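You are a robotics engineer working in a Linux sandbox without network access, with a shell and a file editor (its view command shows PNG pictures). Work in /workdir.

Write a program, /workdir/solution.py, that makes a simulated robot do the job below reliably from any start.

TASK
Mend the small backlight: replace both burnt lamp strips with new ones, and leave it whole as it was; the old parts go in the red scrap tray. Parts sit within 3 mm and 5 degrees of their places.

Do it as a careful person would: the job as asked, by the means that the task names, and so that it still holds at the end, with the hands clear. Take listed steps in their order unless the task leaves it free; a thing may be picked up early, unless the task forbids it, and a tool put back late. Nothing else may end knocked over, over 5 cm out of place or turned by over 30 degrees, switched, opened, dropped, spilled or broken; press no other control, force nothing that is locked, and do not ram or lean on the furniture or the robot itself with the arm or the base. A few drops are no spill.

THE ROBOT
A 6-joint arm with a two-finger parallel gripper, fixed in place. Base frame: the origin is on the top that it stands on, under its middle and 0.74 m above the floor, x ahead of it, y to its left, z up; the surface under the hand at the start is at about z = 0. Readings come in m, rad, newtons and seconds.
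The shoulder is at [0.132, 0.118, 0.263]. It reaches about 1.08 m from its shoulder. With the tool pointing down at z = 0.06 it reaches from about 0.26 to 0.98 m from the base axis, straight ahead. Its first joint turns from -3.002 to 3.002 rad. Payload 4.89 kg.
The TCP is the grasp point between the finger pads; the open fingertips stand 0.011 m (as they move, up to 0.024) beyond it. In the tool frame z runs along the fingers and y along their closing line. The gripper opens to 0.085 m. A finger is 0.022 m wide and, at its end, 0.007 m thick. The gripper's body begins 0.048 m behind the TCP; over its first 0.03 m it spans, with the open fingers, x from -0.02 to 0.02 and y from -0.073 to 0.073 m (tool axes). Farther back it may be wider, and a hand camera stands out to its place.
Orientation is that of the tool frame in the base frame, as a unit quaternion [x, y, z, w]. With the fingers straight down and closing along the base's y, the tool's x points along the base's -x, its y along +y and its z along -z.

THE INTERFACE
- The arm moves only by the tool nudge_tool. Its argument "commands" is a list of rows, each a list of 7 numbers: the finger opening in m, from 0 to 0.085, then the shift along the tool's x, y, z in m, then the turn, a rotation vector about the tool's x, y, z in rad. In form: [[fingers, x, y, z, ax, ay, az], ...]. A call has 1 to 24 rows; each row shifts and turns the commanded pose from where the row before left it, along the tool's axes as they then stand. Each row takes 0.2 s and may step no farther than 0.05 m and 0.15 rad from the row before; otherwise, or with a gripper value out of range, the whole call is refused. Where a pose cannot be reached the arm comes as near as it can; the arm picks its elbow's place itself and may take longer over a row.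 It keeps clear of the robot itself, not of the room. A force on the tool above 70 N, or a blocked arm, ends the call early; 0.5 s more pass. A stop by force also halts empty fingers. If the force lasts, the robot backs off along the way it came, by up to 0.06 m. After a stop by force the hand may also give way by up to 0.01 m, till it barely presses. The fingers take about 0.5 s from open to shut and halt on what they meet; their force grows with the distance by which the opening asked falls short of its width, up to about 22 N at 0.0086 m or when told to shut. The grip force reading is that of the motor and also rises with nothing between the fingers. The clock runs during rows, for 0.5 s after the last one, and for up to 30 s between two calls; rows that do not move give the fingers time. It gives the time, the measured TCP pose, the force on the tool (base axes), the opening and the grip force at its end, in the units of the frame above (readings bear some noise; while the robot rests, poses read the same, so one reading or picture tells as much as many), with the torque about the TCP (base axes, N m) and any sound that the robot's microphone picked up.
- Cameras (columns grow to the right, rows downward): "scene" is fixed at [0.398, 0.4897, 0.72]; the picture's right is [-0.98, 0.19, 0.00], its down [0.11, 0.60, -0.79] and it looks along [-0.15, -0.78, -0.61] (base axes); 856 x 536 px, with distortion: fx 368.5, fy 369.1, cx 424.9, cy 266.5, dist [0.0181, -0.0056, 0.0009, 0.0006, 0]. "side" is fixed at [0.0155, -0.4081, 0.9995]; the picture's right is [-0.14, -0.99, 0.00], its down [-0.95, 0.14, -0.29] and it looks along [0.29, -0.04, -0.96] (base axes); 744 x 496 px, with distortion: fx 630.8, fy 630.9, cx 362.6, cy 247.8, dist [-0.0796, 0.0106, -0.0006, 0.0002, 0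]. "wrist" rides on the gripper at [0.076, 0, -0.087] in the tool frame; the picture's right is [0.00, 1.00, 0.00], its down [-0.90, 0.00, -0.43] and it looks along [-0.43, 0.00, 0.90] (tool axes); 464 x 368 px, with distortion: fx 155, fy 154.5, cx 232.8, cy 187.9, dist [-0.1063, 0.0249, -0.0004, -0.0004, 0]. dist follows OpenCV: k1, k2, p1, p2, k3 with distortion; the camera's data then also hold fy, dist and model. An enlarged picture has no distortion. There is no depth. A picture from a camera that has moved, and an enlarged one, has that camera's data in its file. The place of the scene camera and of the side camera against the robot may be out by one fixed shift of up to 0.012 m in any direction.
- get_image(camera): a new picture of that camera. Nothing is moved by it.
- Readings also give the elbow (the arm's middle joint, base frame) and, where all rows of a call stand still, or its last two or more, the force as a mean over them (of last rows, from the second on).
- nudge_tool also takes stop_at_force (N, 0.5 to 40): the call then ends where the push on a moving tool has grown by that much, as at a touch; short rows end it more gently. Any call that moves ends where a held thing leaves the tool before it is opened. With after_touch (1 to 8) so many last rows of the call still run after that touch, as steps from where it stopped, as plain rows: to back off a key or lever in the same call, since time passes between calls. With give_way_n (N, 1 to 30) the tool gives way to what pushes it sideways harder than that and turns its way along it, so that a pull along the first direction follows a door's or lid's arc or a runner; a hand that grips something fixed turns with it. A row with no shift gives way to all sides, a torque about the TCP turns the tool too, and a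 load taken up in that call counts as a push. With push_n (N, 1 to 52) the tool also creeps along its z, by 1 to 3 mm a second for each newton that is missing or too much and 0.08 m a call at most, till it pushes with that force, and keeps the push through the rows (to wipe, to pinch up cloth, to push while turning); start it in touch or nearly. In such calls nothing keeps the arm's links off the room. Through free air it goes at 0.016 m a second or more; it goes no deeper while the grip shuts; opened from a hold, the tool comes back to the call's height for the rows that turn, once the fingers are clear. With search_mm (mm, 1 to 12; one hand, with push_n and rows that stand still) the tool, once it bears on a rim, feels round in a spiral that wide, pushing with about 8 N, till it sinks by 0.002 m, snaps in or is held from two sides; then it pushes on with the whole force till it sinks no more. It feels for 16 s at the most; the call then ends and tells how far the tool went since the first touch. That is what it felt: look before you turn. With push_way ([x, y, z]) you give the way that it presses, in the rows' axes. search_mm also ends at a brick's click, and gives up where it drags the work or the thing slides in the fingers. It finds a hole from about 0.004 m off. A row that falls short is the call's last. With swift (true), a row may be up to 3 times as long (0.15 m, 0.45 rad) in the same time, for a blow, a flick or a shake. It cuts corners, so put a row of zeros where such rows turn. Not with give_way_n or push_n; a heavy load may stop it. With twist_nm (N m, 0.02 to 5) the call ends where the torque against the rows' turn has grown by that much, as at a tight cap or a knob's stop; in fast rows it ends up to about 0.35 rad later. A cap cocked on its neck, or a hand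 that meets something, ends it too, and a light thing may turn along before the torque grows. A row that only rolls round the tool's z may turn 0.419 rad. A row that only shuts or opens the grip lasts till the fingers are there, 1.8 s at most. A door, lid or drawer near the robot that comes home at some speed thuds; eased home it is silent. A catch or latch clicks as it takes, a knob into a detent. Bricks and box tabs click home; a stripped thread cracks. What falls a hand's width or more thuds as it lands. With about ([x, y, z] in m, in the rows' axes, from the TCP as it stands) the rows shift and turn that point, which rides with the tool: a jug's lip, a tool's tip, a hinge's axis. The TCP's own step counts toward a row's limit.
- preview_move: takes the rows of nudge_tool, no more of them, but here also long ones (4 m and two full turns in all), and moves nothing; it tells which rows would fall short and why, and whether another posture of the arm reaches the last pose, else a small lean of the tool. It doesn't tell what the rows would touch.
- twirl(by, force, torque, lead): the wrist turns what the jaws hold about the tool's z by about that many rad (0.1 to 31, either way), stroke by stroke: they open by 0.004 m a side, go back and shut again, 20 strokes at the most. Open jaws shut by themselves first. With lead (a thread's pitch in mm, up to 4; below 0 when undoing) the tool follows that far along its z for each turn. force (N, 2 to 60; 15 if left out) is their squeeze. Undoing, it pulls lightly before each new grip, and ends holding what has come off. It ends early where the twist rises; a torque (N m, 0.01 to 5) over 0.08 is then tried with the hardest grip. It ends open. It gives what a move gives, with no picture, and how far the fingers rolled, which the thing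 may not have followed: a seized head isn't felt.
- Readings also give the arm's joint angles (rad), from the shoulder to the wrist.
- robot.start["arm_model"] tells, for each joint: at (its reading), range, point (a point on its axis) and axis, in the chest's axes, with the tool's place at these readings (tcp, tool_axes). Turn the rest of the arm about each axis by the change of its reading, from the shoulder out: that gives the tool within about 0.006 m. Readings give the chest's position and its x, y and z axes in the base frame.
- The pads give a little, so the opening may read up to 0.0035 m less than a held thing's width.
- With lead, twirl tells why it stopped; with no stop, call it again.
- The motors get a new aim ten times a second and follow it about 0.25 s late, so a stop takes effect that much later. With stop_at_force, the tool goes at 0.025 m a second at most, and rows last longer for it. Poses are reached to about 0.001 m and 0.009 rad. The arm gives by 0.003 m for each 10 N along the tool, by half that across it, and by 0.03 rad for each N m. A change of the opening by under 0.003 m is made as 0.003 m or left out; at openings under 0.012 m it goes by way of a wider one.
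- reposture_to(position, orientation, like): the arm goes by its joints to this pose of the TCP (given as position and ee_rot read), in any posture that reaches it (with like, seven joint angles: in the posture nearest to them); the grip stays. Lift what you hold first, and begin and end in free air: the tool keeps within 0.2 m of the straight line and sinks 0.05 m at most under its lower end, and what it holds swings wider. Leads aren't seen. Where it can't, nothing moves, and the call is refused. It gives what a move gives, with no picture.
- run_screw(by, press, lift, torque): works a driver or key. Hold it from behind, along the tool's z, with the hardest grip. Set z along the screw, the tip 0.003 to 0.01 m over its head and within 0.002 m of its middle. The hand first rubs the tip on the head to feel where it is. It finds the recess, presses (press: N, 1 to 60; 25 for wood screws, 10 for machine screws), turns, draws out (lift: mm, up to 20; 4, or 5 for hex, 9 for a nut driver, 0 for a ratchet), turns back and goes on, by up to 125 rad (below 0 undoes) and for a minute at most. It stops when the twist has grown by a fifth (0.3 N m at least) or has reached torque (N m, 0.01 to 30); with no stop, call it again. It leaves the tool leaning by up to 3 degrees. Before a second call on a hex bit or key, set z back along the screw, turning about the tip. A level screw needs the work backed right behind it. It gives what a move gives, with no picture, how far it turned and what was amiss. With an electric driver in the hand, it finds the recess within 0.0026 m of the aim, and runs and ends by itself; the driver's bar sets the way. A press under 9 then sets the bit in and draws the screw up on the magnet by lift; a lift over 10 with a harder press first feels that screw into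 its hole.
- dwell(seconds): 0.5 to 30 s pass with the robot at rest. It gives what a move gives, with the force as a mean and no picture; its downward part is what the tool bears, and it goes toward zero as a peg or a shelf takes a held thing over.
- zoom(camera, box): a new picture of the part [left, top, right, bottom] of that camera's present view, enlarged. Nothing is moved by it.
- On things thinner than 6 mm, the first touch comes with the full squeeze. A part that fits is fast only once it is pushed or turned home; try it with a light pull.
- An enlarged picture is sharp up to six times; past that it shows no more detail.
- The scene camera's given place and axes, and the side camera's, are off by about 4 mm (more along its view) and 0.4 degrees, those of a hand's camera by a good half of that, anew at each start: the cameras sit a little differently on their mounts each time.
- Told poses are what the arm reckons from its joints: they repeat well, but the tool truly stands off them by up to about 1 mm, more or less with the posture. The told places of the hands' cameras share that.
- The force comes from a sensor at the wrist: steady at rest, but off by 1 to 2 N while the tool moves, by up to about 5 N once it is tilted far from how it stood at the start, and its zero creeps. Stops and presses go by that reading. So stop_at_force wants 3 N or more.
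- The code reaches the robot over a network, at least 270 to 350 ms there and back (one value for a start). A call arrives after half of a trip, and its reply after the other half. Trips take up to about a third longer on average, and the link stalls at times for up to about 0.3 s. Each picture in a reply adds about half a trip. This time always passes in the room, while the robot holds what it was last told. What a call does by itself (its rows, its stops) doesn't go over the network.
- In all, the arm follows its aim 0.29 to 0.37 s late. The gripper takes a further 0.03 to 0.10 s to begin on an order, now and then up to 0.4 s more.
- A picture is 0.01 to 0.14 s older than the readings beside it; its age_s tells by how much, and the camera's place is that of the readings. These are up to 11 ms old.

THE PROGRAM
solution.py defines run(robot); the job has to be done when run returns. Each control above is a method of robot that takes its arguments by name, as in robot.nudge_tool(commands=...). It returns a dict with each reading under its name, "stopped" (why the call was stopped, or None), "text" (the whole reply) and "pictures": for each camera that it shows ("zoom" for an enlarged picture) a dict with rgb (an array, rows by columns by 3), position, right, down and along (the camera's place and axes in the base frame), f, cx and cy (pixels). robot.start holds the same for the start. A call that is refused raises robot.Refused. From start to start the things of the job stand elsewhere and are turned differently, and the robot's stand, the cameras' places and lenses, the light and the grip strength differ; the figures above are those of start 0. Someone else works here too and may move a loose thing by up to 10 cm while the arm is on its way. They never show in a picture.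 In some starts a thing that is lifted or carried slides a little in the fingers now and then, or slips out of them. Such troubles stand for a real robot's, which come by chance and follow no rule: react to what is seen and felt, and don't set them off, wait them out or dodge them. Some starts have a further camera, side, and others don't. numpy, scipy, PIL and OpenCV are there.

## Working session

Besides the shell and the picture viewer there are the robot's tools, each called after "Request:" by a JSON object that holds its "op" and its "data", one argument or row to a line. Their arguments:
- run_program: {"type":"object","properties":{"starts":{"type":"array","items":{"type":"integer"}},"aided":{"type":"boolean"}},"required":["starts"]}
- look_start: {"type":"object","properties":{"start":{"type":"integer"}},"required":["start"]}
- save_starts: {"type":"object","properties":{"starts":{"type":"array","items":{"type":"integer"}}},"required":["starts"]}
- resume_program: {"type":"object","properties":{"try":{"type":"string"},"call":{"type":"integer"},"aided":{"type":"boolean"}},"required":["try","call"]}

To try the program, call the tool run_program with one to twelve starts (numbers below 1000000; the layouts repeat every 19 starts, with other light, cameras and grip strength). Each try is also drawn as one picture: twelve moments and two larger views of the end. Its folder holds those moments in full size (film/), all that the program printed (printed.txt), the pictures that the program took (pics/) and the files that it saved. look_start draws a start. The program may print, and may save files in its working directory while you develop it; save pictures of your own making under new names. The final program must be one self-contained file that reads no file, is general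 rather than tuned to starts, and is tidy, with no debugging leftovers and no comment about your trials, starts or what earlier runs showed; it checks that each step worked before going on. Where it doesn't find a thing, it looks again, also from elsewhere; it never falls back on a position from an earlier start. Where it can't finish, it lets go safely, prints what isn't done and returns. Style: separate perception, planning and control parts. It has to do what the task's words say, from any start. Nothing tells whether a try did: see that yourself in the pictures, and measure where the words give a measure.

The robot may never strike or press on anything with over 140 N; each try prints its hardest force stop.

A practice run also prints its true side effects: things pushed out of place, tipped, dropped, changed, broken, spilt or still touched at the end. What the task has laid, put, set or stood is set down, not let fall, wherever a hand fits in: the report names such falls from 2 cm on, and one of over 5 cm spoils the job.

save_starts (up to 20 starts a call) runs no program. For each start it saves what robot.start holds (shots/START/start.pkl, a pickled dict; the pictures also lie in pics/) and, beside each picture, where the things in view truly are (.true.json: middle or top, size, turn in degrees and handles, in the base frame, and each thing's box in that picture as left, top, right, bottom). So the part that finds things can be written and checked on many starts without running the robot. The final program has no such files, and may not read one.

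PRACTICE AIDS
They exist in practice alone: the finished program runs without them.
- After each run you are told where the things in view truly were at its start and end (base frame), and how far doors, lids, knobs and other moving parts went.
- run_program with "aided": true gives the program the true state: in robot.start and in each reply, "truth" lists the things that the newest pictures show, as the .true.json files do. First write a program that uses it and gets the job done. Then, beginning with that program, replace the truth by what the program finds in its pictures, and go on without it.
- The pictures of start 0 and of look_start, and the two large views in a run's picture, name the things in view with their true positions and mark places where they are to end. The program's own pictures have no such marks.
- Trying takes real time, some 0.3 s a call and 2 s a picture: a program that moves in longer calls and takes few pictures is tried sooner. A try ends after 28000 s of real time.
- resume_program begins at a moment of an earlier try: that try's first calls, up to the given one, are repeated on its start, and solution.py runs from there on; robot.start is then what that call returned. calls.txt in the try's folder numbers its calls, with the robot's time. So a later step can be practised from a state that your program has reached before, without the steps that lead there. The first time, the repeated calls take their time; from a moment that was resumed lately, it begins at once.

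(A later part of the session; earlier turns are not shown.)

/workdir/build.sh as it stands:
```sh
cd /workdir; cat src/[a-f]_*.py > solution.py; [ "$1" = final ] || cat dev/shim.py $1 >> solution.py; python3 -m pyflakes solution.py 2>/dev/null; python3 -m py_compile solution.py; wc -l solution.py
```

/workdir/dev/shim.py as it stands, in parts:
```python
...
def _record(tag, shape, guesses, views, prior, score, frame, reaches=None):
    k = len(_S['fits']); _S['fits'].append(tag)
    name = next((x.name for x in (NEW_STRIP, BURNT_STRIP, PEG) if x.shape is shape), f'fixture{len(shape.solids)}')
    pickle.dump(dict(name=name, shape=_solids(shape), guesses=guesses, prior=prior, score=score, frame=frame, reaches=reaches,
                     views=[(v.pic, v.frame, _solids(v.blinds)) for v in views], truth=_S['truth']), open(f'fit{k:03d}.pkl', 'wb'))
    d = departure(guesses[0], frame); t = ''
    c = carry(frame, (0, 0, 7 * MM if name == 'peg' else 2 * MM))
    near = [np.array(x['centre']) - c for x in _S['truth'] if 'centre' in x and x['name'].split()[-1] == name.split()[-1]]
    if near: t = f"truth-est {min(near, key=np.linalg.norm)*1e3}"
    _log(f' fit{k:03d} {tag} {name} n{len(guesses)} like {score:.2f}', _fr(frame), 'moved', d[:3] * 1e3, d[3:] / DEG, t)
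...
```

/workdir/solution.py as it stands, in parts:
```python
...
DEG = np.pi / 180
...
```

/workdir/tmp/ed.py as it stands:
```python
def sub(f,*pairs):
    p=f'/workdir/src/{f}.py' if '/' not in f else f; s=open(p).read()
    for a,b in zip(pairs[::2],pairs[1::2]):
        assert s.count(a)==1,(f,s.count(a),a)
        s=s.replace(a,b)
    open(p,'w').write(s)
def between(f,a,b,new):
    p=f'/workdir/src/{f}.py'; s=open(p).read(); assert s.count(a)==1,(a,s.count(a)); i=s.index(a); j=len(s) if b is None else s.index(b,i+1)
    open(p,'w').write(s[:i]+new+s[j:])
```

Request:
{"op": "run_program", "data": {
  "starts": [700,704,706,707,708,375,363,709,710,711],
  "aided": true
}}

```text
start 700: the program ran to its end; ended at 455 s after 270 calls; force stops 0; side effects: none; picture: runs/039_start700/film.png
truly, at the start (base frame, m): white lamp strip middle [0.317, -0.19, 0.022], turned -90.0 degrees; spacer peg middle [0.236, -0.37, 0.03], turned -90.0 degrees; white lamp strip middle [0.292, -0.47, 0.025], turned -90.0 degrees; spacer peg middle [0.236, -0.47, 0.03], turned -90.0 degrees; white lamp strip middle [0.317, -0.25, 0.022], turned -90.0 degrees; spacer peg middle [0.236, -0.57, 0.03], turned -90.0 degrees; white lamp strip middle [0.292, -0.67, 0.025], turned -90.0 degrees; spacer peg middle [0.236, -0.67, 0.03], turned -90.0 degrees; burnt lamp strip middle [0.292, -0.37, 0.025], turned -90.0 degrees; burnt lamp strip middle [0.292, -0.57, 0.025], turned -90.0 degrees; scrap tray top [0.292, -0.825, 0.012], turned -90.0 degrees; backlight pan middle [0.292, -0.52, 0.017], turned -90.0 degrees; leaflet middle [0.569, -0.534, 0.133], turned -87.0 degrees; grey job board middle [0.292, -0.525, 0.01], turned -90.0 degrees
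truly, at the end (base frame, m): white lamp strip middle [0.292, -0.57, 0.025], turned -90.0 degrees; spacer peg middle [0.236, -0.37, 0.029], turned -86.0 degrees; white lamp strip middle [0.292, -0.47, 0.025], turned -90.0 degrees; spacer peg middle [0.236, -0.47, 0.03], turned -90.0 degrees; white lamp strip middle [0.292, -0.37, 0.025], turned -90.0 degrees; spacer peg middle [0.236, -0.57, 0.029], turned -86.0 degrees; white lamp strip middle [0.292, -0.67, 0.025], turned -90.0 degrees; spacer peg middle [0.236, -0.67, 0.03], turned -90.0 degrees; burnt lamp strip middle [0.305, -0.843, 0.022], turned -90.0 degrees; burnt lamp strip middle [0.28, -0.808, 0.022], turned -90.0 degrees; scrap tray top [0.292, -0.825, 0.012], turned -90.0 degrees; red scrap tray middle [0.292, -0.825, 0.021], turned -90.0 degrees; backlight pan middle [0.292, -0.52, 0.017], turned -90.0 degrees; grey job board middle [0.292, -0.525, 0.01], turned -90.0 degrees; leaflet middle [0.569, -0.534, 0.133], turned -87.0 degrees
The backlight is mended.

start 704: the program ran to its end; ended at 708 s after 662 calls; force stops 0; side effects: none; picture: runs/039_start704/film.png
truly, at the start (base frame, m): white lamp strip middle [0.292, -0.125, 0.01], turned 104.0 degrees; spacer peg middle [0.136, -0.37, 0.03], turned -90.0 degrees; white lamp strip middle [0.192, -0.47, 0.025], turned -90.0 degrees; spacer peg middle [0.136, -0.47, 0.03], turned -90.0 degrees; white lamp strip middle [0.217, -0.25, 0.022], turned -90.0 degrees; spacer peg middle [0.136, -0.57, 0.03], turned -90.0 degrees; white lamp strip middle [0.192, -0.67, 0.025], turned -90.0 degrees; spacer peg middle [0.136, -0.67, 0.03], turned -90.0 degrees; burnt lamp strip middle [0.192, -0.37, 0.025], turned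 -90.0 degrees; burnt lamp strip middle [0.192, -0.57, 0.025], turned -90.0 degrees; scrap tray top [0.192, -0.825, 0.012], turned -90.0 degrees; backlight pan middle [0.192, -0.52, 0.017], turned -90.0 degrees; grey job board middle [0.192, -0.525, 0.01], turned -90.0 degrees; red scrap tray middle [0.192, -0.825, 0.021], turned -90.0 degrees
truly, at the end (base frame, m): white lamp strip middle [0.192, -0.57, 0.025], turned -90.0 degrees; spacer peg middle [0.136, -0.37, 0.029], turned -178.0 degrees; white lamp strip middle [0.192, -0.47, 0.025], turned -90.0 degrees; spacer peg middle [0.136, -0.47, 0.03], turned -90.0 degrees; white lamp strip middle [0.192, -0.37, 0.025], turned -90.0 degrees; spacer peg middle [0.136, -0.57, 0.029], turned -90.0 degrees; white lamp strip middle [0.192, -0.67, 0.025], turned -90.0 degrees; spacer peg middle [0.136, -0.67, 0.03], turned -90.0 degrees; burnt lamp strip middle [0.205, -0.843, 0.022], turned -90.0 degrees; burnt lamp strip middle [0.18, -0.808, 0.022], turned -90.0 degrees; scrap tray top [0.192, -0.825, 0.012], turned -90.0 degrees; red scrap tray middle [0.192, -0.825, 0.021], turned -90.0 degrees; backlight pan middle [0.192, -0.52, 0.017], turned -90.0 degrees; grey job board middle [0.192, -0.525, 0.01], turned -90.0 degrees; leaflet middle [0.481, -0.583, 0.133], turned -89.0 degrees
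The backlight is mended.

start 706: the program ran to its end; ended at 410 s after 268 calls; force stops 0; side effects: none; picture: runs/039_start706/film.png
truly, at the start (base frame, m): white lamp strip middle [0.288, 0.161, 0.022], turned -45.0 degrees; spacer peg middle [0.358, -0.024, 0.03], turned -45.0 degrees; white lamp strip middle [0.468, -0.055, 0.025], turned -45.0 degrees; spacer peg middle [0.429, -0.095, 0.03], turned -45.0 degrees; white lamp strip middle [0.33, 0.118, 0.022], turned -45.0 degrees; spacer peg middle [0.499, -0.165, 0.03], turned -45.0 degrees; white lamp strip middle [0.61, -0.197, 0.025], turned -45.0 degrees; spacer peg middle [0.57, -0.236, 0.03], turned -45.0 degrees; burnt lamp strip middle [0.397, 0.016, 0.025], turned -45.0 degrees; burnt lamp strip middle [0.539, -0.126, 0.025], turned -45.0 degrees; scrap tray top [0.719, -0.306, 0.012], turned -45.0 degrees; leaflet middle [0.687, 0.133, 0.133], turned -46.0 degrees
truly, at the end (base frame, m): white lamp strip middle [0.539, -0.126, 0.025], turned -45.0 degrees; spacer peg middle [0.358, -0.024, 0.029], turned -39.0 degrees; white lamp strip middle [0.468, -0.055, 0.025], turned -45.0 degrees; spacer peg middle [0.428, -0.095, 0.03], turned -45.0 degrees; white lamp strip middle [0.397, 0.016, 0.025], turned -45.0 degrees; spacer peg middle [0.499, -0.165, 0.029], turned -45.0 degrees; white lamp strip middle [0.609, -0.196, 0.025], turned -45.0 degrees; spacer peg middle [0.57, -0.236, 0.03], turned -45.0 degrees; burnt lamp strip middle [0.742, -0.309, 0.022], turned -45.0 degrees; burnt lamp strip middle [0.698, -0.302, 0.022], turned -45.0 degrees; scrap tray top [0.719, -0.306, 0.012], turned -45.0 degrees; red scrap tray middle [0.719, -0.306, 0.021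], turned -45.0 degrees; backlight pan middle [0.503, -0.09, 0.017], turned -45.0 degrees; grey job board middle [0.507, -0.094, 0.01], turned -45.0 degrees
The backlight is mended.

start 707: the program ran to its end; ended at 392 s after 242 calls; force stops 0; side effects: none; picture: runs/039_start707/film.png
truly, at the start (base frame, m): white lamp strip middle [0.856, -0.319, 0.015], turned 130.0 degrees; spacer peg middle [0.63, -0.236, 0.03], turned 180.0 degrees; white lamp strip middle [0.53, -0.292, 0.025], turned 180.0 degrees; spacer peg middle [0.53, -0.236, 0.03], turned 180.0 degrees; white lamp strip middle [0.75, -0.317, 0.022], turned 180.0 degrees; spacer peg middle [0.43, -0.236, 0.03], turned 180.0 degrees; white lamp strip middle [0.33, -0.292, 0.025], turned 180.0 degrees; spacer peg middle [0.33, -0.236, 0.03], turned 180.0 degrees; burnt lamp strip middle [0.63, -0.292, 0.025], turned 180.0 degrees; burnt lamp strip middle [0.43, -0.292, 0.025], turned 180.0 degrees; scrap tray top [0.175, -0.292, 0.012], turned 180.0 degrees; leaflet middle [0.404, -0.576, 0.133], turned 178.0 degrees; backlight pan middle [0.48, -0.292, 0.017], turned 180.0 degrees; grey job board middle [0.475, -0.292, 0.01], turned 180.0 degrees; red scrap tray middle [0.175, -0.292, 0.021], turned 180.0 degrees
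truly, at the end (base frame, m): white lamp strip middle [0.43, -0.292, 0.025], turned 180.0 degrees; spacer peg middle [0.63, -0.236, 0.029], turned -178.0 degrees; white lamp strip middle [0.53, -0.292, 0.025], turned 180.0 degrees; spacer peg middle [0.53, -0.236, 0.03], turned 180.0 degrees; white lamp strip middle [0.63, -0.292, 0.025], turned -180.0 degrees; spacer peg middle [0.43, -0.236, 0.029], turned 179.0 degrees; white lamp strip middle [0.33, -0.292, 0.025], turned 180.0 degrees; spacer peg middle [0.33, -0.236, 0.03], turned 180.0 degrees; burnt lamp strip middle [0.193, -0.305, 0.022], turned 180.0 degrees; burnt lamp strip middle [0.166, -0.306, 0.021], turned 0.0 degrees; scrap tray top [0.175, -0.292, 0.012], turned 180.0 degrees; red scrap tray middle [0.175, -0.292, 0.021], turned 180.0 degrees; leaflet middle [0.404, -0.576, 0.133], turned 178.0 degrees; backlight pan middle [0.48, -0.292, 0.017], turned 180.0 degrees; grey job board middle [0.475, -0.292, 0.01], turned 180.0 degrees
The backlight is mended.

start 708: the program ran to its end; ended at 375 s after 242 calls; force stops 0; side effects: none; picture: runs/039_start708/film.png
truly, at the start (base frame, m): white lamp strip middle [0.344, -0.108, 0.018], turned 92.0 degrees; spacer peg middle [0.236, -0.32, 0.03], turned -90.0 degrees; white lamp strip middle [0.292, -0.42, 0.025], turned -90.0 degrees; spacer peg middle [0.236, -0.42, 0.03], turned -90.0 degrees; white lamp strip middle [0.317, -0.2, 0.022], turned -90.0 degrees; spacer peg middle [0.236, -0.52, 0.03], turned -90.0 degrees; white lamp strip middle [0.292, -0.62, 0.025], turned -90.0 degrees; spacer peg middle [0.236, -0.62, 0.03], turned -90.0 degrees; burnt lamp strip middle [0.292, -0.32, 0.025], turned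 -90.0 degrees; burnt lamp strip middle [0.292, -0.52, 0.025], turned -90.0 degrees; scrap tray top [0.292, -0.775, 0.012], turned -90.0 degrees; red scrap tray middle [0.292, -0.775, 0.021], turned -90.0 degrees; backlight pan middle [0.292, -0.47, 0.017], turned -90.0 degrees; grey job board middle [0.292, -0.475, 0.01], turned -90.0 degrees
truly, at the end (base frame, m): white lamp strip middle [0.292, -0.52, 0.025], turned -90.0 degrees; spacer peg middle [0.236, -0.32, 0.029], turned -90.0 degrees; white lamp strip middle [0.292, -0.42, 0.025], turned -90.0 degrees; spacer peg middle [0.236, -0.42, 0.03], turned -90.0 degrees; white lamp strip middle [0.292, -0.32, 0.025], turned -90.0 degrees; spacer peg middle [0.236, -0.52, 0.03], turned -89.0 degrees; white lamp strip middle [0.292, -0.62, 0.025], turned -90.0 degrees; spacer peg middle [0.236, -0.62, 0.03], turned -90.0 degrees; burnt lamp strip middle [0.305, -0.793, 0.022], turned -90.0 degrees; burnt lamp strip middle [0.28, -0.757, 0.022], turned -90.0 degrees; scrap tray top [0.292, -0.775, 0.012], turned -90.0 degrees; red scrap tray middle [0.292, -0.775, 0.021], turned -90.0 degrees; backlight pan middle [0.292, -0.47, 0.017], turned -90.0 degrees; grey job board middle [0.292, -0.475, 0.01], turned -90.0 degrees; leaflet middle [0.57, -0.48, 0.133], turned -92.0 degrees
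The backlight is mended.

start 375: the program ran to its end; ended at 396 s after 240 calls; force stops 0; side effects: none; picture: runs/039_start375/film.png
truly, at the start (base frame, m): white lamp strip middle [0.856, -0.289, 0.015], turned -137.0 degrees; spacer peg middle [0.63, -0.236, 0.03], turned -180.0 degrees; white lamp strip middle [0.53, -0.292, 0.025], turned -180.0 degrees; spacer peg middle [0.53, -0.236, 0.03], turned -180.0 degrees; white lamp strip middle [0.75, -0.317, 0.022], turned 180.0 degrees; spacer peg middle [0.43, -0.236, 0.03], turned -180.0 degrees; white lamp strip middle [0.33, -0.292, 0.025], turned -180.0 degrees; spacer peg middle [0.33, -0.236, 0.03], turned -180.0 degrees; burnt lamp strip middle [0.63, -0.292, 0.025], turned -180.0 degrees; burnt lamp strip middle [0.43, -0.292, 0.025], turned -180.0 degrees; scrap tray top [0.175, -0.292, 0.012], turned -180.0 degrees; red scrap tray middle [0.175, -0.292, 0.021], turned -180.0 degrees; leaflet middle [0.45, -0.54, 0.133], turned -180.0 degrees; backlight pan middle [0.48, -0.292, 0.017], turned -180.0 degrees; grey job board middle [0.475, -0.292, 0.01], turned -180.0 degrees
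truly, at the end (base frame, m): white lamp strip middle [0.43, -0.292, 0.025], turned 180.0 degrees; spacer peg middle [0.63, -0.236, 0.029], turned -180.0 degrees; white lamp strip middle [0.53, -0.292, 0.025], turned 180.0 degrees; spacer peg middle [0.53, -0.236, 0.03], turned 180.0 degrees; white lamp strip middle [0.63, -0.292, 0.025], turned -180.0 degrees; spacer peg middle [0.43, -0.236, 0.029], turned 179.0 degrees; white lamp strip middle [0.33, -0.292, 0.025], turned 180.0 degrees; spacer peg middle [0.33, -0.236, 0.03], turned 180.0 degrees; burnt lamp strip middle [0.193, -0.306, 0.022], turned 180.0 degrees; burnt lamp strip middle [0.167, -0.306, 0.021], turned 180.0 degrees; scrap tray top [0.175, -0.292, 0.012], turned 180.0 degrees; red scrap tray middle [0.175, -0.292, 0.021], turned 180.0 degrees; backlight pan middle [0.48, -0.292, 0.017], turned 180.0 degrees; grey job board middle [0.475, -0.292, 0.01], turned 180.0 degrees; leaflet middle [0.45, -0.54, 0.133], turned -180.0 degrees
The backlight is mended.

start 363: the program ran to its end; ended at 393 s after 238 calls; force stops 0; side effects: none; picture: runs/039_start363/film.png
truly, at the start (base frame, m): white lamp strip middle [0.317, -0.19, 0.022], turned -90.0 degrees; spacer peg middle [0.236, -0.37, 0.03], turned -90.0 degrees; white lamp strip middle [0.292, -0.47, 0.025], turned -90.0 degrees; spacer peg middle [0.236, -0.47, 0.03], turned -90.0 degrees; white lamp strip middle [0.317, -0.25, 0.022], turned -90.0 degrees; spacer peg middle [0.236, -0.57, 0.03], turned -90.0 degrees; white lamp strip middle [0.292, -0.67, 0.025], turned -90.0 degrees; spacer peg middle [0.236, -0.67, 0.03], turned -90.0 degrees; burnt lamp strip middle [0.292, -0.37, 0.025], turned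 -90.0 degrees; burnt lamp strip middle [0.292, -0.57, 0.025], turned -90.0 degrees; scrap tray top [0.292, -0.825, 0.012], turned -90.0 degrees; leaflet middle [0.552, -0.494, 0.133], turned -91.0 degrees; backlight pan middle [0.292, -0.52, 0.017], turned -90.0 degrees; grey job board middle [0.292, -0.525, 0.01], turned -90.0 degrees
truly, at the end (base frame, m): white lamp strip middle [0.292, -0.57, 0.025], turned -90.0 degrees; spacer peg middle [0.236, -0.37, 0.029], turned -89.0 degrees; white lamp strip middle [0.292, -0.47, 0.025], turned -90.0 degrees; spacer peg middle [0.236, -0.47, 0.03], turned -90.0 degrees; white lamp strip middle [0.292, -0.37, 0.025], turned -90.0 degrees; spacer peg middle [0.236, -0.57, 0.029], turned -90.0 degrees; white lamp strip middle [0.292, -0.67, 0.025], turned -90.0 degrees; spacer peg middle [0.236, -0.67, 0.03], turned -90.0 degrees; burnt lamp strip middle [0.306, -0.844, 0.022], turned -90.0 degrees; burnt lamp strip middle [0.28, -0.807, 0.022], turned -90.0 degrees; scrap tray top [0.292, -0.825, 0.012], turned -90.0 degrees; red scrap tray middle [0.292, -0.825, 0.021], turned -90.0 degrees; backlight pan middle [0.292, -0.52, 0.017], turned -90.0 degrees; grey job board middle [0.292, -0.525, 0.01], turned -90.0 degrees; leaflet middle [0.552, -0.494, 0.133], turned -91.0 degrees
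The backlight is mended.

start 709: the program ran to its end; ended at 464 s after 271 calls; force stops 0; side effects: none; picture: runs/039_start709/film.png
truly, at the start (base frame, m): white lamp strip middle [0.338, -0.144, 0.015], turned 142.0 degrees; spacer peg middle [0.236, -0.37, 0.03], turned -90.0 degrees; white lamp strip middle [0.292, -0.47, 0.025], turned -90.0 degrees; spacer peg middle [0.236, -0.47, 0.03], turned -90.0 degrees; white lamp strip middle [0.395, -0.277, 0.017], turned -107.0 degrees; spacer peg middle [0.236, -0.57, 0.03], turned -90.0 degrees; white lamp strip middle [0.292, -0.67, 0.025], turned -90.0 degrees; spacer peg middle [0.236, -0.67, 0.03], turned -90.0 degrees; burnt lamp strip middle [0.292, -0.37, 0.025], turned -90.0 degrees; burnt lamp strip middle [0.292, -0.57, 0.025], turned -90.0 degrees; scrap tray top [0.292, -0.825, 0.012], turned -90.0 degrees; backlight pan middle [0.292, -0.52, 0.017], turned -90.0 degrees; grey job board middle [0.292, -0.525, 0.01], turned -90.0 degrees; red scrap tray middle [0.292, -0.825, 0.021], turned -90.0 degrees
truly, at the end (base frame, m): white lamp strip middle [0.292, -0.37, 0.025], turned -90.0 degrees; spacer peg middle [0.236, -0.37, 0.03], turned -84.0 degrees; white lamp strip middle [0.292, -0.47, 0.025], turned -90.0 degrees; spacer peg middle [0.236, -0.47, 0.03], turned -90.0 degrees; white lamp strip middle [0.292, -0.57, 0.025], turned -90.0 degrees; spacer peg middle [0.236, -0.57, 0.03], turned -94.0 degrees; white lamp strip middle [0.292, -0.67, 0.025], turned -90.0 degrees; spacer peg middle [0.236, -0.67, 0.03], turned -90.0 degrees; burnt lamp strip middle [0.306, -0.843, 0.022], turned -90.0 degrees; burnt lamp strip middle [0.28, -0.807, 0.022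], turned -90.0 degrees; scrap tray top [0.292, -0.825, 0.012], turned -90.0 degrees; red scrap tray middle [0.292, -0.825, 0.021], turned -90.0 degrees; backlight pan middle [0.292, -0.52, 0.017], turned -90.0 degrees; grey job board middle [0.292, -0.525, 0.01], turned -90.0 degrees; leaflet middle [0.565, -0.563, 0.133], turned -91.0 degrees
The backlight is mended.

start 710: the program ran to its end; ended at 387 s after 238 calls; force stops 0; side effects: none; picture: runs/039_start710/film.png
truly, at the start (base frame, m): white lamp strip middle [0.317, -0.14, 0.022], turned -90.0 degrees; spacer peg middle [0.236, -0.32, 0.03], turned -90.0 degrees; white lamp strip middle [0.292, -0.42, 0.025], turned -90.0 degrees; spacer peg middle [0.236, -0.42, 0.03], turned -90.0 degrees; white lamp strip middle [0.317, -0.2, 0.022], turned -90.0 degrees; spacer peg middle [0.236, -0.52, 0.03], turned -90.0 degrees; white lamp strip middle [0.292, -0.62, 0.025], turned -90.0 degrees; spacer peg middle [0.236, -0.62, 0.03], turned -90.0 degrees; burnt lamp strip middle [0.292, -0.32, 0.025], turned -90.0 degrees; burnt lamp strip middle [0.292, -0.52, 0.025], turned -90.0 degrees; scrap tray top [0.292, -0.775, 0.012], turned -90.0 degrees; backlight pan middle [0.292, -0.47, 0.017], turned -90.0 degrees; grey job board middle [0.292, -0.475, 0.01], turned -90.0 degrees; red scrap tray middle [0.292, -0.775, 0.021], turned -90.0 degrees; leaflet middle [0.57, -0.443, 0.133], turned -86.0 degrees
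truly, at the end (base frame, m): white lamp strip middle [0.292, -0.519, 0.025], turned -90.0 degrees; spacer peg middle [0.236, -0.319, 0.03], turned -90.0 degrees; white lamp strip middle [0.292, -0.419, 0.025], turned -90.0 degrees; spacer peg middle [0.236, -0.419, 0.03], turned -90.0 degrees; white lamp strip middle [0.292, -0.319, 0.025], turned -90.0 degrees; spacer peg middle [0.236, -0.519, 0.029], turned -81.0 degrees; white lamp strip middle [0.292, -0.619, 0.025], turned -90.0 degrees; spacer peg middle [0.236, -0.619, 0.03], turned -90.0 degrees; burnt lamp strip middle [0.306, -0.793, 0.022], turned -90.0 degrees; burnt lamp strip middle [0.28, -0.757, 0.022], turned -90.0 degrees; scrap tray top [0.292, -0.775, 0.012], turned -90.0 degrees; red scrap tray middle [0.292, -0.775, 0.021], turned -90.0 degrees; backlight pan middle [0.292, -0.469, 0.017], turned -90.0 degrees; grey job board middle [0.292, -0.475, 0.01], turned -90.0 degrees
truly, parts that move: brown mailer right inner wall turns from 90 (shut) to 0 (open) degrees: 0 at the start, 0 to 0 on the way, 0 at the end
The backlight is mended.

start 711: the program ran to its end; ended at 382 s after 239 calls; force stops 0; side effects: none; picture: runs/039_start711/film.png
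truly, at the start (base frame, m): white lamp strip middle [0.862, -0.315, 0.01], turned -163.0 degrees; spacer peg middle [0.63, -0.236, 0.03], turned -180.0 degrees; white lamp strip middle [0.53, -0.292, 0.025], turned -180.0 degrees; spacer peg middle [0.53, -0.236, 0.03], turned -180.0 degrees; white lamp strip middle [0.75, -0.317, 0.022], turned -180.0 degrees; spacer peg middle [0.43, -0.236, 0.03], turned -180.0 degrees; white lamp strip middle [0.33, -0.292, 0.025], turned -180.0 degrees; spacer peg middle [0.33, -0.236, 0.03], turned -180.0 degrees; burnt lamp strip middle [0.63, -0.292, 0.025], turned -180.0 degrees; burnt lamp strip middle [0.43, -0.292, 0.025], turned -180.0 degrees; scrap tray top [0.175, -0.292, 0.012], turned -180.0 degrees; backlight pan middle [0.48, -0.292, 0.017], turned -180.0 degrees; grey job board middle [0.475, -0.292, 0.01], turned -180.0 degrees; leaflet middle [0.514, -0.554, 0.133], turned 176.0 degrees
truly, at the end (base frame, m): white lamp strip middle [0.63, -0.292, 0.025], turned 180.0 degrees; spacer peg middle [0.63, -0.236, 0.029], turned 175.0 degrees; white lamp strip middle [0.53, -0.292, 0.025], turned -180.0 degrees; spacer peg middle [0.53, -0.236, 0.03], turned -180.0 degrees; white lamp strip middle [0.43, -0.292, 0.025], turned -180.0 degrees; spacer peg middle [0.43, -0.236, 0.029], turned -178.0 degrees; white lamp strip middle [0.33, -0.292, 0.025], turned -180.0 degrees; spacer peg middle [0.33, -0.236, 0.03], turned -180.0 degrees; burnt lamp strip middle [0.193, -0.304, 0.022], turned 180.0 degrees; burnt lamp strip middle [0.165, -0.306, 0.022], turned 180.0 degrees; scrap tray top [0.175, -0.292, 0.012], turned -180.0 degrees; red scrap tray middle [0.175, -0.292, 0.021], turned -180.0 degrees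; backlight pan middle [0.48, -0.292, 0.017], turned -180.0 degrees; grey job board middle [0.475, -0.292, 0.01], turned -180.0 degrees
The backlight is mended.
```

```bash
cd /workdir; for d in runs/039_*; do echo "$(basename $d): $(grep -o 'LEAN est [0-9.]* true [0-9None]*' $d/log.txt | sed 's/LEAN //' | tr '\n' ';') press $(grep -c press_home $d/log.txt) feel $(grep -c feel_for $d/log.txt)"; done; grep -h -B9 "LEAN" runs/039_*/log.txt | grep -E "peg n1|look_from TROUBLE" | sed 's/  */ /g; s/pitch //; s/roll //; s/yaw //; s/truth-est/t/' | cut -c1-120 | head -60
```

```text
039_start363: est 0.8 true 0;est 1.1 true 1; press 0 feel 0
039_start375: est 0.6 true 0;est 0.6 true 0; press 0 feel 1
039_start700: est 3.2 true 4;est 0.7 true 1;est 0.1 true 0; press 0 feel 2
039_start704: est 3.3 true 4;est 0.1 true 0;est 0.3 true 0; press 0 feel 0
039_start706: est 2.6 true 2;est 0.3 true 0;est 0.0 true 0; press 0 feel 0
039_start707: est 0.6 true 0;est 0.3 true 0; press 0 feel 0
039_start708: est 0.3 true 0;est 1.3 true 1; press 0 feel 1
039_start709: est 1.6 true 2;est 0.7 true 1; press 0 feel 2
039_start710: est 2.3 true 2;est 0.3 true 0; press 0 feel 0
039_start711: est 0.7 true 0;est 0.4 true 0; press 0 feel 0
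 219.8 #129 fit032 peg n1 like 0.81 [-150.6 -55.9 22.4 | -90.1 0.5 -0.5] moved [ 0.2 -0.4 -0.6] [-0.5 0.5 -0. ] t [-0.2 
 224.0 #132 fit033 peg n1 like 0.75 [-150.0 -55.8 21.9 | -90.1 0.8 -0.2] moved [-0.1 0.6 -0.5] [0.3 0.3 0. ] t [-0.3 1.2
 373.7 #225 fit057 peg n1 like 0.81 [49.7 -56.3 22.3 | -90.1 0.8 -0.8] moved [ 0. -0.2 -0.9] [-0.8 0.8 -0. ] t [-0.4 1. 
 377.9 #228 fit058 peg n1 like 0.77 [50.4 -56.1 22.1 | -90.1 0.7 -0.8] moved [-0.2 0.7 -0.3] [-0. -0. -0.] t [-0.6 1.7 -
 213.0 #126 fit029 peg n1 like 0.85 [-149.9 -56.0 22.2 | -89.9 0.1 0.1] moved [-0.3 -0.1 -0.5] [ 0. 0. -0.] t [ 0.5 -0.7
 218.7 #129 fit030 peg n1 like 0.81 [-150.3 -56.6 22.3 | -89.9 0.1 -0.1] moved [ 0.3 -0.5 -0.4] [-0.1 0.1 -0. ] t [ 0.1 
 222.7 #132 fit031 peg n1 like 0.80 [-150.0 -56.7 21.7 | -89.9 0.5 0.3] moved [ 0.2 0.4 -0.6] [0.4 0.4 0. ] t [ 0.5 -1.5
 373.0 #224 fit053 peg n1 like 0.86 [49.9 -56.0 22.4 | -90.3 0.1 0.0] moved [-0.2 0.1 -0.5] [ 0. 0. -0.] t [ 0.3 -1. -0.
 378.2 #227 fit054 peg n1 like 0.81 [49.4 -56.1 22.4 | -90.3 0.1 -0.1] moved [-0.2 -0.4 -0.5] [-0.1 0.1 0. ] t [-0.1 -1.
 382.3 #230 fit055 peg n1 like 0.77 [49.7 -56.4 22.0 | -90.3 0.5 0.4] moved [ 0.3 0.2 -0.4] [0.4 0.4 0. ] t [ 0.1 -1.4 0
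 228.8 #130 fit031 peg n1 like 0.80 [-150.8 -55.6 22.7 | -89.8 -1.7 1.7] moved [-0.2 -1.2 -0.1] [ 1.7 -1.7 0. ] t [ 0.6 
 233.0 #133 fit032 peg n1 like 0.82 [-150.5 -56.5 22.9 | -89.7 -3.2 0.2] moved [0.9 0.3 0.2] [-1.5 -1.5 0.1] t [ 1.3 -0.
 281.2 #161 fit040 peg n1 like 0.84 [-150.4 -56.0 22.4 | -89.8 0.4 -0.3] moved [-0.3 -0.9 -0.2] [-0.4 0.4 -0. ] t [ 0.3 
 285.3 #164 fit041 peg n1 like 0.83 [-150.5 -57.2 22.4 | -89.8 0.7 -0.1] moved [ 1.1 -0.1 0. ] [0.3 0.3 0. ] t [ 1.4 -0.
 430.9 #254 fit063 peg n1 like 0.77 [50.4 -55.8 22.6 | -89.9 0.0 -0.0] moved [-0.1 -0.1 -0.2] [-0. 0. -0.] t [ 0.6 0.8 -
 436.3 #257 fit064 peg n1 like 0.81 [49.3 -55.5 22.4 | -89.9 0.0 -0.0] moved [-0.3 -1.1 -0.4] [-0. 0. 0.] t [ 0.4 -0.2 -
 440.5 #260 fit065 peg n1 like 0.80 [49.7 -56.2 22.4 | -89.9 0.1 0.0] moved [ 0.7 0.4 -0. ] [0.1 0.1 0. ] t [ 1. 0.1 -0.
 290.7 #288 fit033 peg n1 like 0.78 [-149.8 -56.9 22.3 | -179.8 -1.8 -1.8] moved [ 0.5 0.6 -0.2] [-1.8 -1.8 -0. ] t [ 2.
 294.9 #291 fit034 peg n1 like 0.78 [-148.9 -56.7 22.9 | -179.9 -3.3 -0.3] moved [-0.9 -0.2 0.6] [ 1.5 -1.5 -0.1] t [ 1.
 334.1 #318 fit042 peg n1 like 0.80 [-150.4 -56.2 22.8 | 180.0 -0.1 -0.1] moved [ 0.7 0.7 -0. ] [-0.1 -0.1 0. ] t [ 1.4 
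 338.1 #321 fit043 peg n1 like 0.79 [-149.6 -56.3 22.4 | 180.0 -0.1 -0.0] moved [-0.8 0.1 -0.4] [ 0. -0. -0.] t [ 1.4 -1
 690.9 #649 fit079 peg n1 like 0.81 [49.7 -55.9 22.7 | -89.9 -0.0 0.0] moved [ 0.3 -0.7 -0.2] [ 0. -0. 0.] t [ 1.2 -1.8 
 694.8 #652 fit080 peg n1 like 0.75 [50.3 -56.1 22.3 | -89.9 0.2 0.3] moved [ 0.3 0.6 -0.3] [ 0.2 0.2 -0. ] t [ 1.5 -1.2
 206.3 #129 fit034 peg n1 like 0.83 [-150.1 -56.8 23.1 | -90.0 1.8 -1.8] moved [ 0.8 0.4 -0.2] [-1.8 1.8 0. ] t [-0.2 0.
 210.1 #132 fit035 peg n1 like 0.78 [-149.5 -56.1 22.3 | -90.0 2.2 -1.5] moved [-0.7 0.6 -0.7] [0.4 0.4 0. ] t [-1. 0.8 
 248.2 #159 fit043 peg n1 like 0.79 [-150.4 -56.2 22.6 | -90.0 0.2 -0.2] moved [ 0.7 0.1 -0.4] [-0.2 0.2 -0. ] t [ 0.6 1
 252.2 #162 fit044 peg n1 like 0.77 [-149.4 -55.7 21.9 | -90.0 0.1 -0.3] moved [-0.5 1. -0.7] [-0.1 -0.1 -0. ] t [-0.5 1
 392.4 #255 fit070 peg n1 like 0.81 [49.7 -56.7 22.6 | -90.0 0.0 -0.0] moved [ 0.5 -0.1 -0.6] [-0. 0. 0.] t [ 0.1 1.4 -0
 396.3 #258 fit071 peg n1 like 0.76 [50.3 -56.2 21.9 | -90.0 0.0 -0.0] moved [-0.5 0.6 -0.6] [ 0. -0. 0.] t [-0.7 1.5 0.
 222.6 #131 fit031 peg n1 like 0.81 [-150.5 -56.5 22.2 | -89.9 0.1 -0.0] moved [-0.2 -0.6 -0.4] [-0. 0. -0.] t [ 0.2 1. 
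 226.4 #134 fit032 peg n1 like 0.79 [-150.0 -57.0 21.9 | -89.9 0.5 0.4] moved [ 0.5 0.5 -0.3] [0.4 0.4 0. ] t [0.7 0.5 0
 369.4 #226 fit054 peg n1 like 0.81 [50.2 -55.7 22.2 | -90.3 0.0 -0.0] moved [-0.3 0.3 -0.8] [-0. 0. -0.] t [ 0.9 1.4 -0
 374.1 #229 fit055 peg n1 like 0.80 [49.7 -56.0 22.1 | -90.3 0.0 -0.0] moved [ 0.1 -0.1 -0.8] [-0. 0. -0.] t [ 0.5 1. -0
 377.9 #232 fit056 peg n1 like 0.76 [50.2 -56.6 22.0 | -90.3 0.3 0.2] moved [ 0.6 0.5 -0.1] [0.2 0.2 0. ] t [0.9 0.4 0. 
 201.8 #127 fit029 peg n1 like 0.75 [-149.8 -55.9 22.5 | -90.0 0.0 0.0] moved [-0.1 0. -0.4] [ 0. 0. -0.] t [-1.1 0.7 -0
 206.4 #130 fit030 peg n1 like 0.81 [-150.2 -56.0 22.2 | -90.0 -0.0 0.0] moved [-0.1 -0.3 -0.7] [ 0. -0. -0.] t [-1. 0.4
 210.1 #133 fit031 peg n1 like 0.80 [-149.3 -56.3 22.4 | -90.0 0.2 0.2] moved [0.3 0.8 0.1] [ 0.2 0.2 -0. ] t [-0.7 1.2 
 357.4 #229 fit055 peg n1 like 0.81 [49.8 -56.0 22.4 | -90.1 0.7 -0.7] moved [ 0.3 -0.1 -0.8] [-0.7 0.7 -0. ] t [-0.8 0.
 361.2 #232 fit056 peg n1 like 0.80 [50.5 -56.3 22.8 | -90.1 0.2 -1.3] moved [0.3 0.7 0.4] [-0.6 -0.6 -0. ] t [-0.6 1.2 
 229.2 #131 fit032 peg n1 like 0.81 [-150.2 -56.5 23.3 | -89.9 1.1 -1.1] moved [ 0.3 -0.6 0.1] [-1.1 1.1 0. ] t [ 0.7 0.
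 233.1 #134 fit033 peg n1 like 0.75 [-149.6 -56.5 22.9 | -89.9 1.1 -1.1] moved [ 0. 0.6 -0.3] [-0. -0. -0.] t [0.7 1.4 0
 439.9 #255 fit059 peg n1 like 0.80 [50.6 -55.6 22.9 | -89.8 0.0 -0.0] moved [-0.2 -0. -0.4] [-0. 0. 0.] t [-0.3 1.5 0.1
 444.9 #258 fit060 peg n1 like 0.81 [49.6 -56.3 23.8 | -89.8 0.5 -0.5] moved [ 0.5 -1. 0.5] [-0.5 0.5 0. ] t [ 0.4 0.6 -
 448.9 #261 fit061 peg n1 like 0.81 [50.1 -56.0 23.4 | -89.8 0.6 -0.4] moved [-0.3 0.5 -0.3] [0.1 0.1 0. ] t [ 0.1 1.1 -
 212.1 #126 fit029 peg n1 like 0.79 [-151.0 -55.9 23.0 | -90.0 -0.0 -0.0] moved [-0.2 0.5 -0. ] [-0. -0. -0.] t [-0.8 1.
 216.9 #129 fit030 peg n1 like 0.79 [-151.9 -56.3 22.3 | -90.0 0.9 -0.9] moved [ 0.2 -0.4 -0.8] [-0.9 0.9 -0. ] t [-0.3 
 221.0 #132 fit031 peg n1 like 0.80 [-151.1 -56.0 22.4 | -90.0 -0.5 -2.2] moved [-0.3 0.8 0.1] [-1.4 -1.4 -0. ] t [-0.7 
 363.8 #222 fit054 peg n1 like 0.84 [48.7 -55.9 22.6 | -90.2 0.0 -0.0] moved [-0.1 0.1 -0.4] [-0. 0. 0.] t [-0.9 1. -0.6
 368.5 #225 fit055 peg n1 like 0.81 [48.1 -56.5 22.6 | -90.2 0.2 -0.2] moved [ 0.4 -0.4 -0.4] [-0.2 0.2 0. ] t [-0.4 0.4
 372.5 #228 fit056 peg n1 like 0.78 [48.7 -56.3 22.1 | -90.2 0.2 -0.2] moved [-0.2 0.6 -0.4] [-0. -0. -0.] t [-0.6 1.1 -
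 213.7 #127 fit029 peg n1 like 0.76 [-150.1 -56.5 21.9 | -90.3 0.0 0.1] moved [-0.3 0.1 -0.7] [ 0. 0. -0.] t [-0.9 -0.2 
 218.8 #130 fit030 peg n1 like 0.83 [-150.9 -56.3 22.1 | -90.3 -0.1 0.1] moved [-0.5 -0.7 -0.5] [ 0.1 -0.1 0. ] t [-1.7 
 222.7 #133 fit031 peg n1 like 0.77 [-150.5 -57.2 22.1 | -90.3 0.3 0.6] moved [ 0.9 0.4 -0. ] [ 0.5 0.5 -0. ] t [-1.3 -1
 358.2 #223 fit053 peg n1 like 0.83 [50.0 -55.4 22.1 | -90.0 0.0 -0.0] moved [-0.3 -0.1 -0.6] [-0. 0. -0.] t [-0.8 0.4 -
 363.4 #226 fit054 peg n1 like 0.83 [49.1 -55.5 22.4 | -90.0 -0.1 0.1] moved [-0.2 -1. -0.4] [ 0.1 -0.1 0. ] t [-1.7 0.3
 367.3 #229 fit055 peg n1 like 0.76 [49.4 -56.2 22.1 | -90.0 0.2 0.4] moved [ 0.7 0.3 -0.3] [ 0.3 0.3 -0. ] t [-1.4 -0.4
```

```bash
cd /workdir && python3 - <<'EOF'
import sys; sys.path.insert(0,'tmp')
from ed import sub
sub('f_job','np.array([2.5, 3, 3.5, 4, 4.5]) * DEG','np.array([2.5, 2.5, 3, 3.5, 4]) * DEG')
EOF
sh build.sh final && rm -rf tmp/src_v10 && cp -r src tmp/src_v10 && cp solution.py tmp/final_v10.py && awk 'length>120{print FILENAME": "FNR}' solution.py; diff tmp/final_v9.py solution.py; md5sum solution.py
```

```text
1882 solution.py
1381a1382,1389
>     def view_from(self, marks, sides_mm):
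>         """A view of the marks from the first of these offsets that the camera can get to; or None."""
>         for side_mm in sides_mm:
>             with contextlib.suppress(Trouble):
>                 self.look_from(marks, side_mm)
>                 return self.camera.zoom(marks)
>         return None
> 
1458a1467,1478
>     def lean_of(self, peg):
>         """How far a standing peg leans. Each of two slanting views at right angles tells the lean across its sight."""
>         for bearing in (45 * DEG, 135 * DEG):
>             sides = [aside * heading(bearing) + 150 * Z for aside in (160, -160, 110, -110)]
>             view = self.view_from(ring(peg.frame[:3, 3] + 8 * MM * Z, 0.022), sides)
>             if view:
>                 prior = doubt((2, 2, 2), (8, 0.1, 0.1), inverse(peg.frame) @ self.scene.board @ spin(Z, bearing))
>                 score, frame = best_fit(PEG.shape, [peg.frame], [view], prior, (4, 3, 2))
>                 if score > LIKE_ENOUGH:
>                     peg.put(frame, peg.holder)
>         return angle_between(peg.frame[:3, 2], Z)
> 
1497,1501c1517,1518
<             for aside, height in ((95, 180), (45, 220)):
<                 with contextlib.suppress(Trouble):
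<                     self.look_from(marks, aside * side * across + height * Z)
<                     views.append(self.camera.zoom(marks))
<                     break
---
>             view = self.view_from(marks, (95 * side * across + 180 * Z, 45 * side * across + 220 * Z))
>             views += [view] if view else []
1710a1728
> LEAN_LIMITS = np.array([2.5, 2.5, 3, 3.5, 4]) * DEG
1815a1834,1841
>     def seat_peg(self, peg, target):
>         """Push a peg home. It may snap in askew; then it is drawn and seated afresh, against a limit that eases."""
>         for limit in LEAN_LIMITS:
>             self.bring([peg], target)
>             if self.lookout.lean_of(peg) < limit:
>                 return
>         raise Trouble("a peg does not stand upright")
> 
1833c1859
<                                   (spares, scene.socket(slot)), ([pegs[slot]], scene.peg_hole(slot))):
---
>                                   (spares, scene.socket(slot))):
1835a1862,1863
>             self.seat_peg(pegs[slot], scene.peg_hole(slot))
>             self.to_do.pop(0)
bdc45062e7ae8de364721f94826acc0e  solution.py
```

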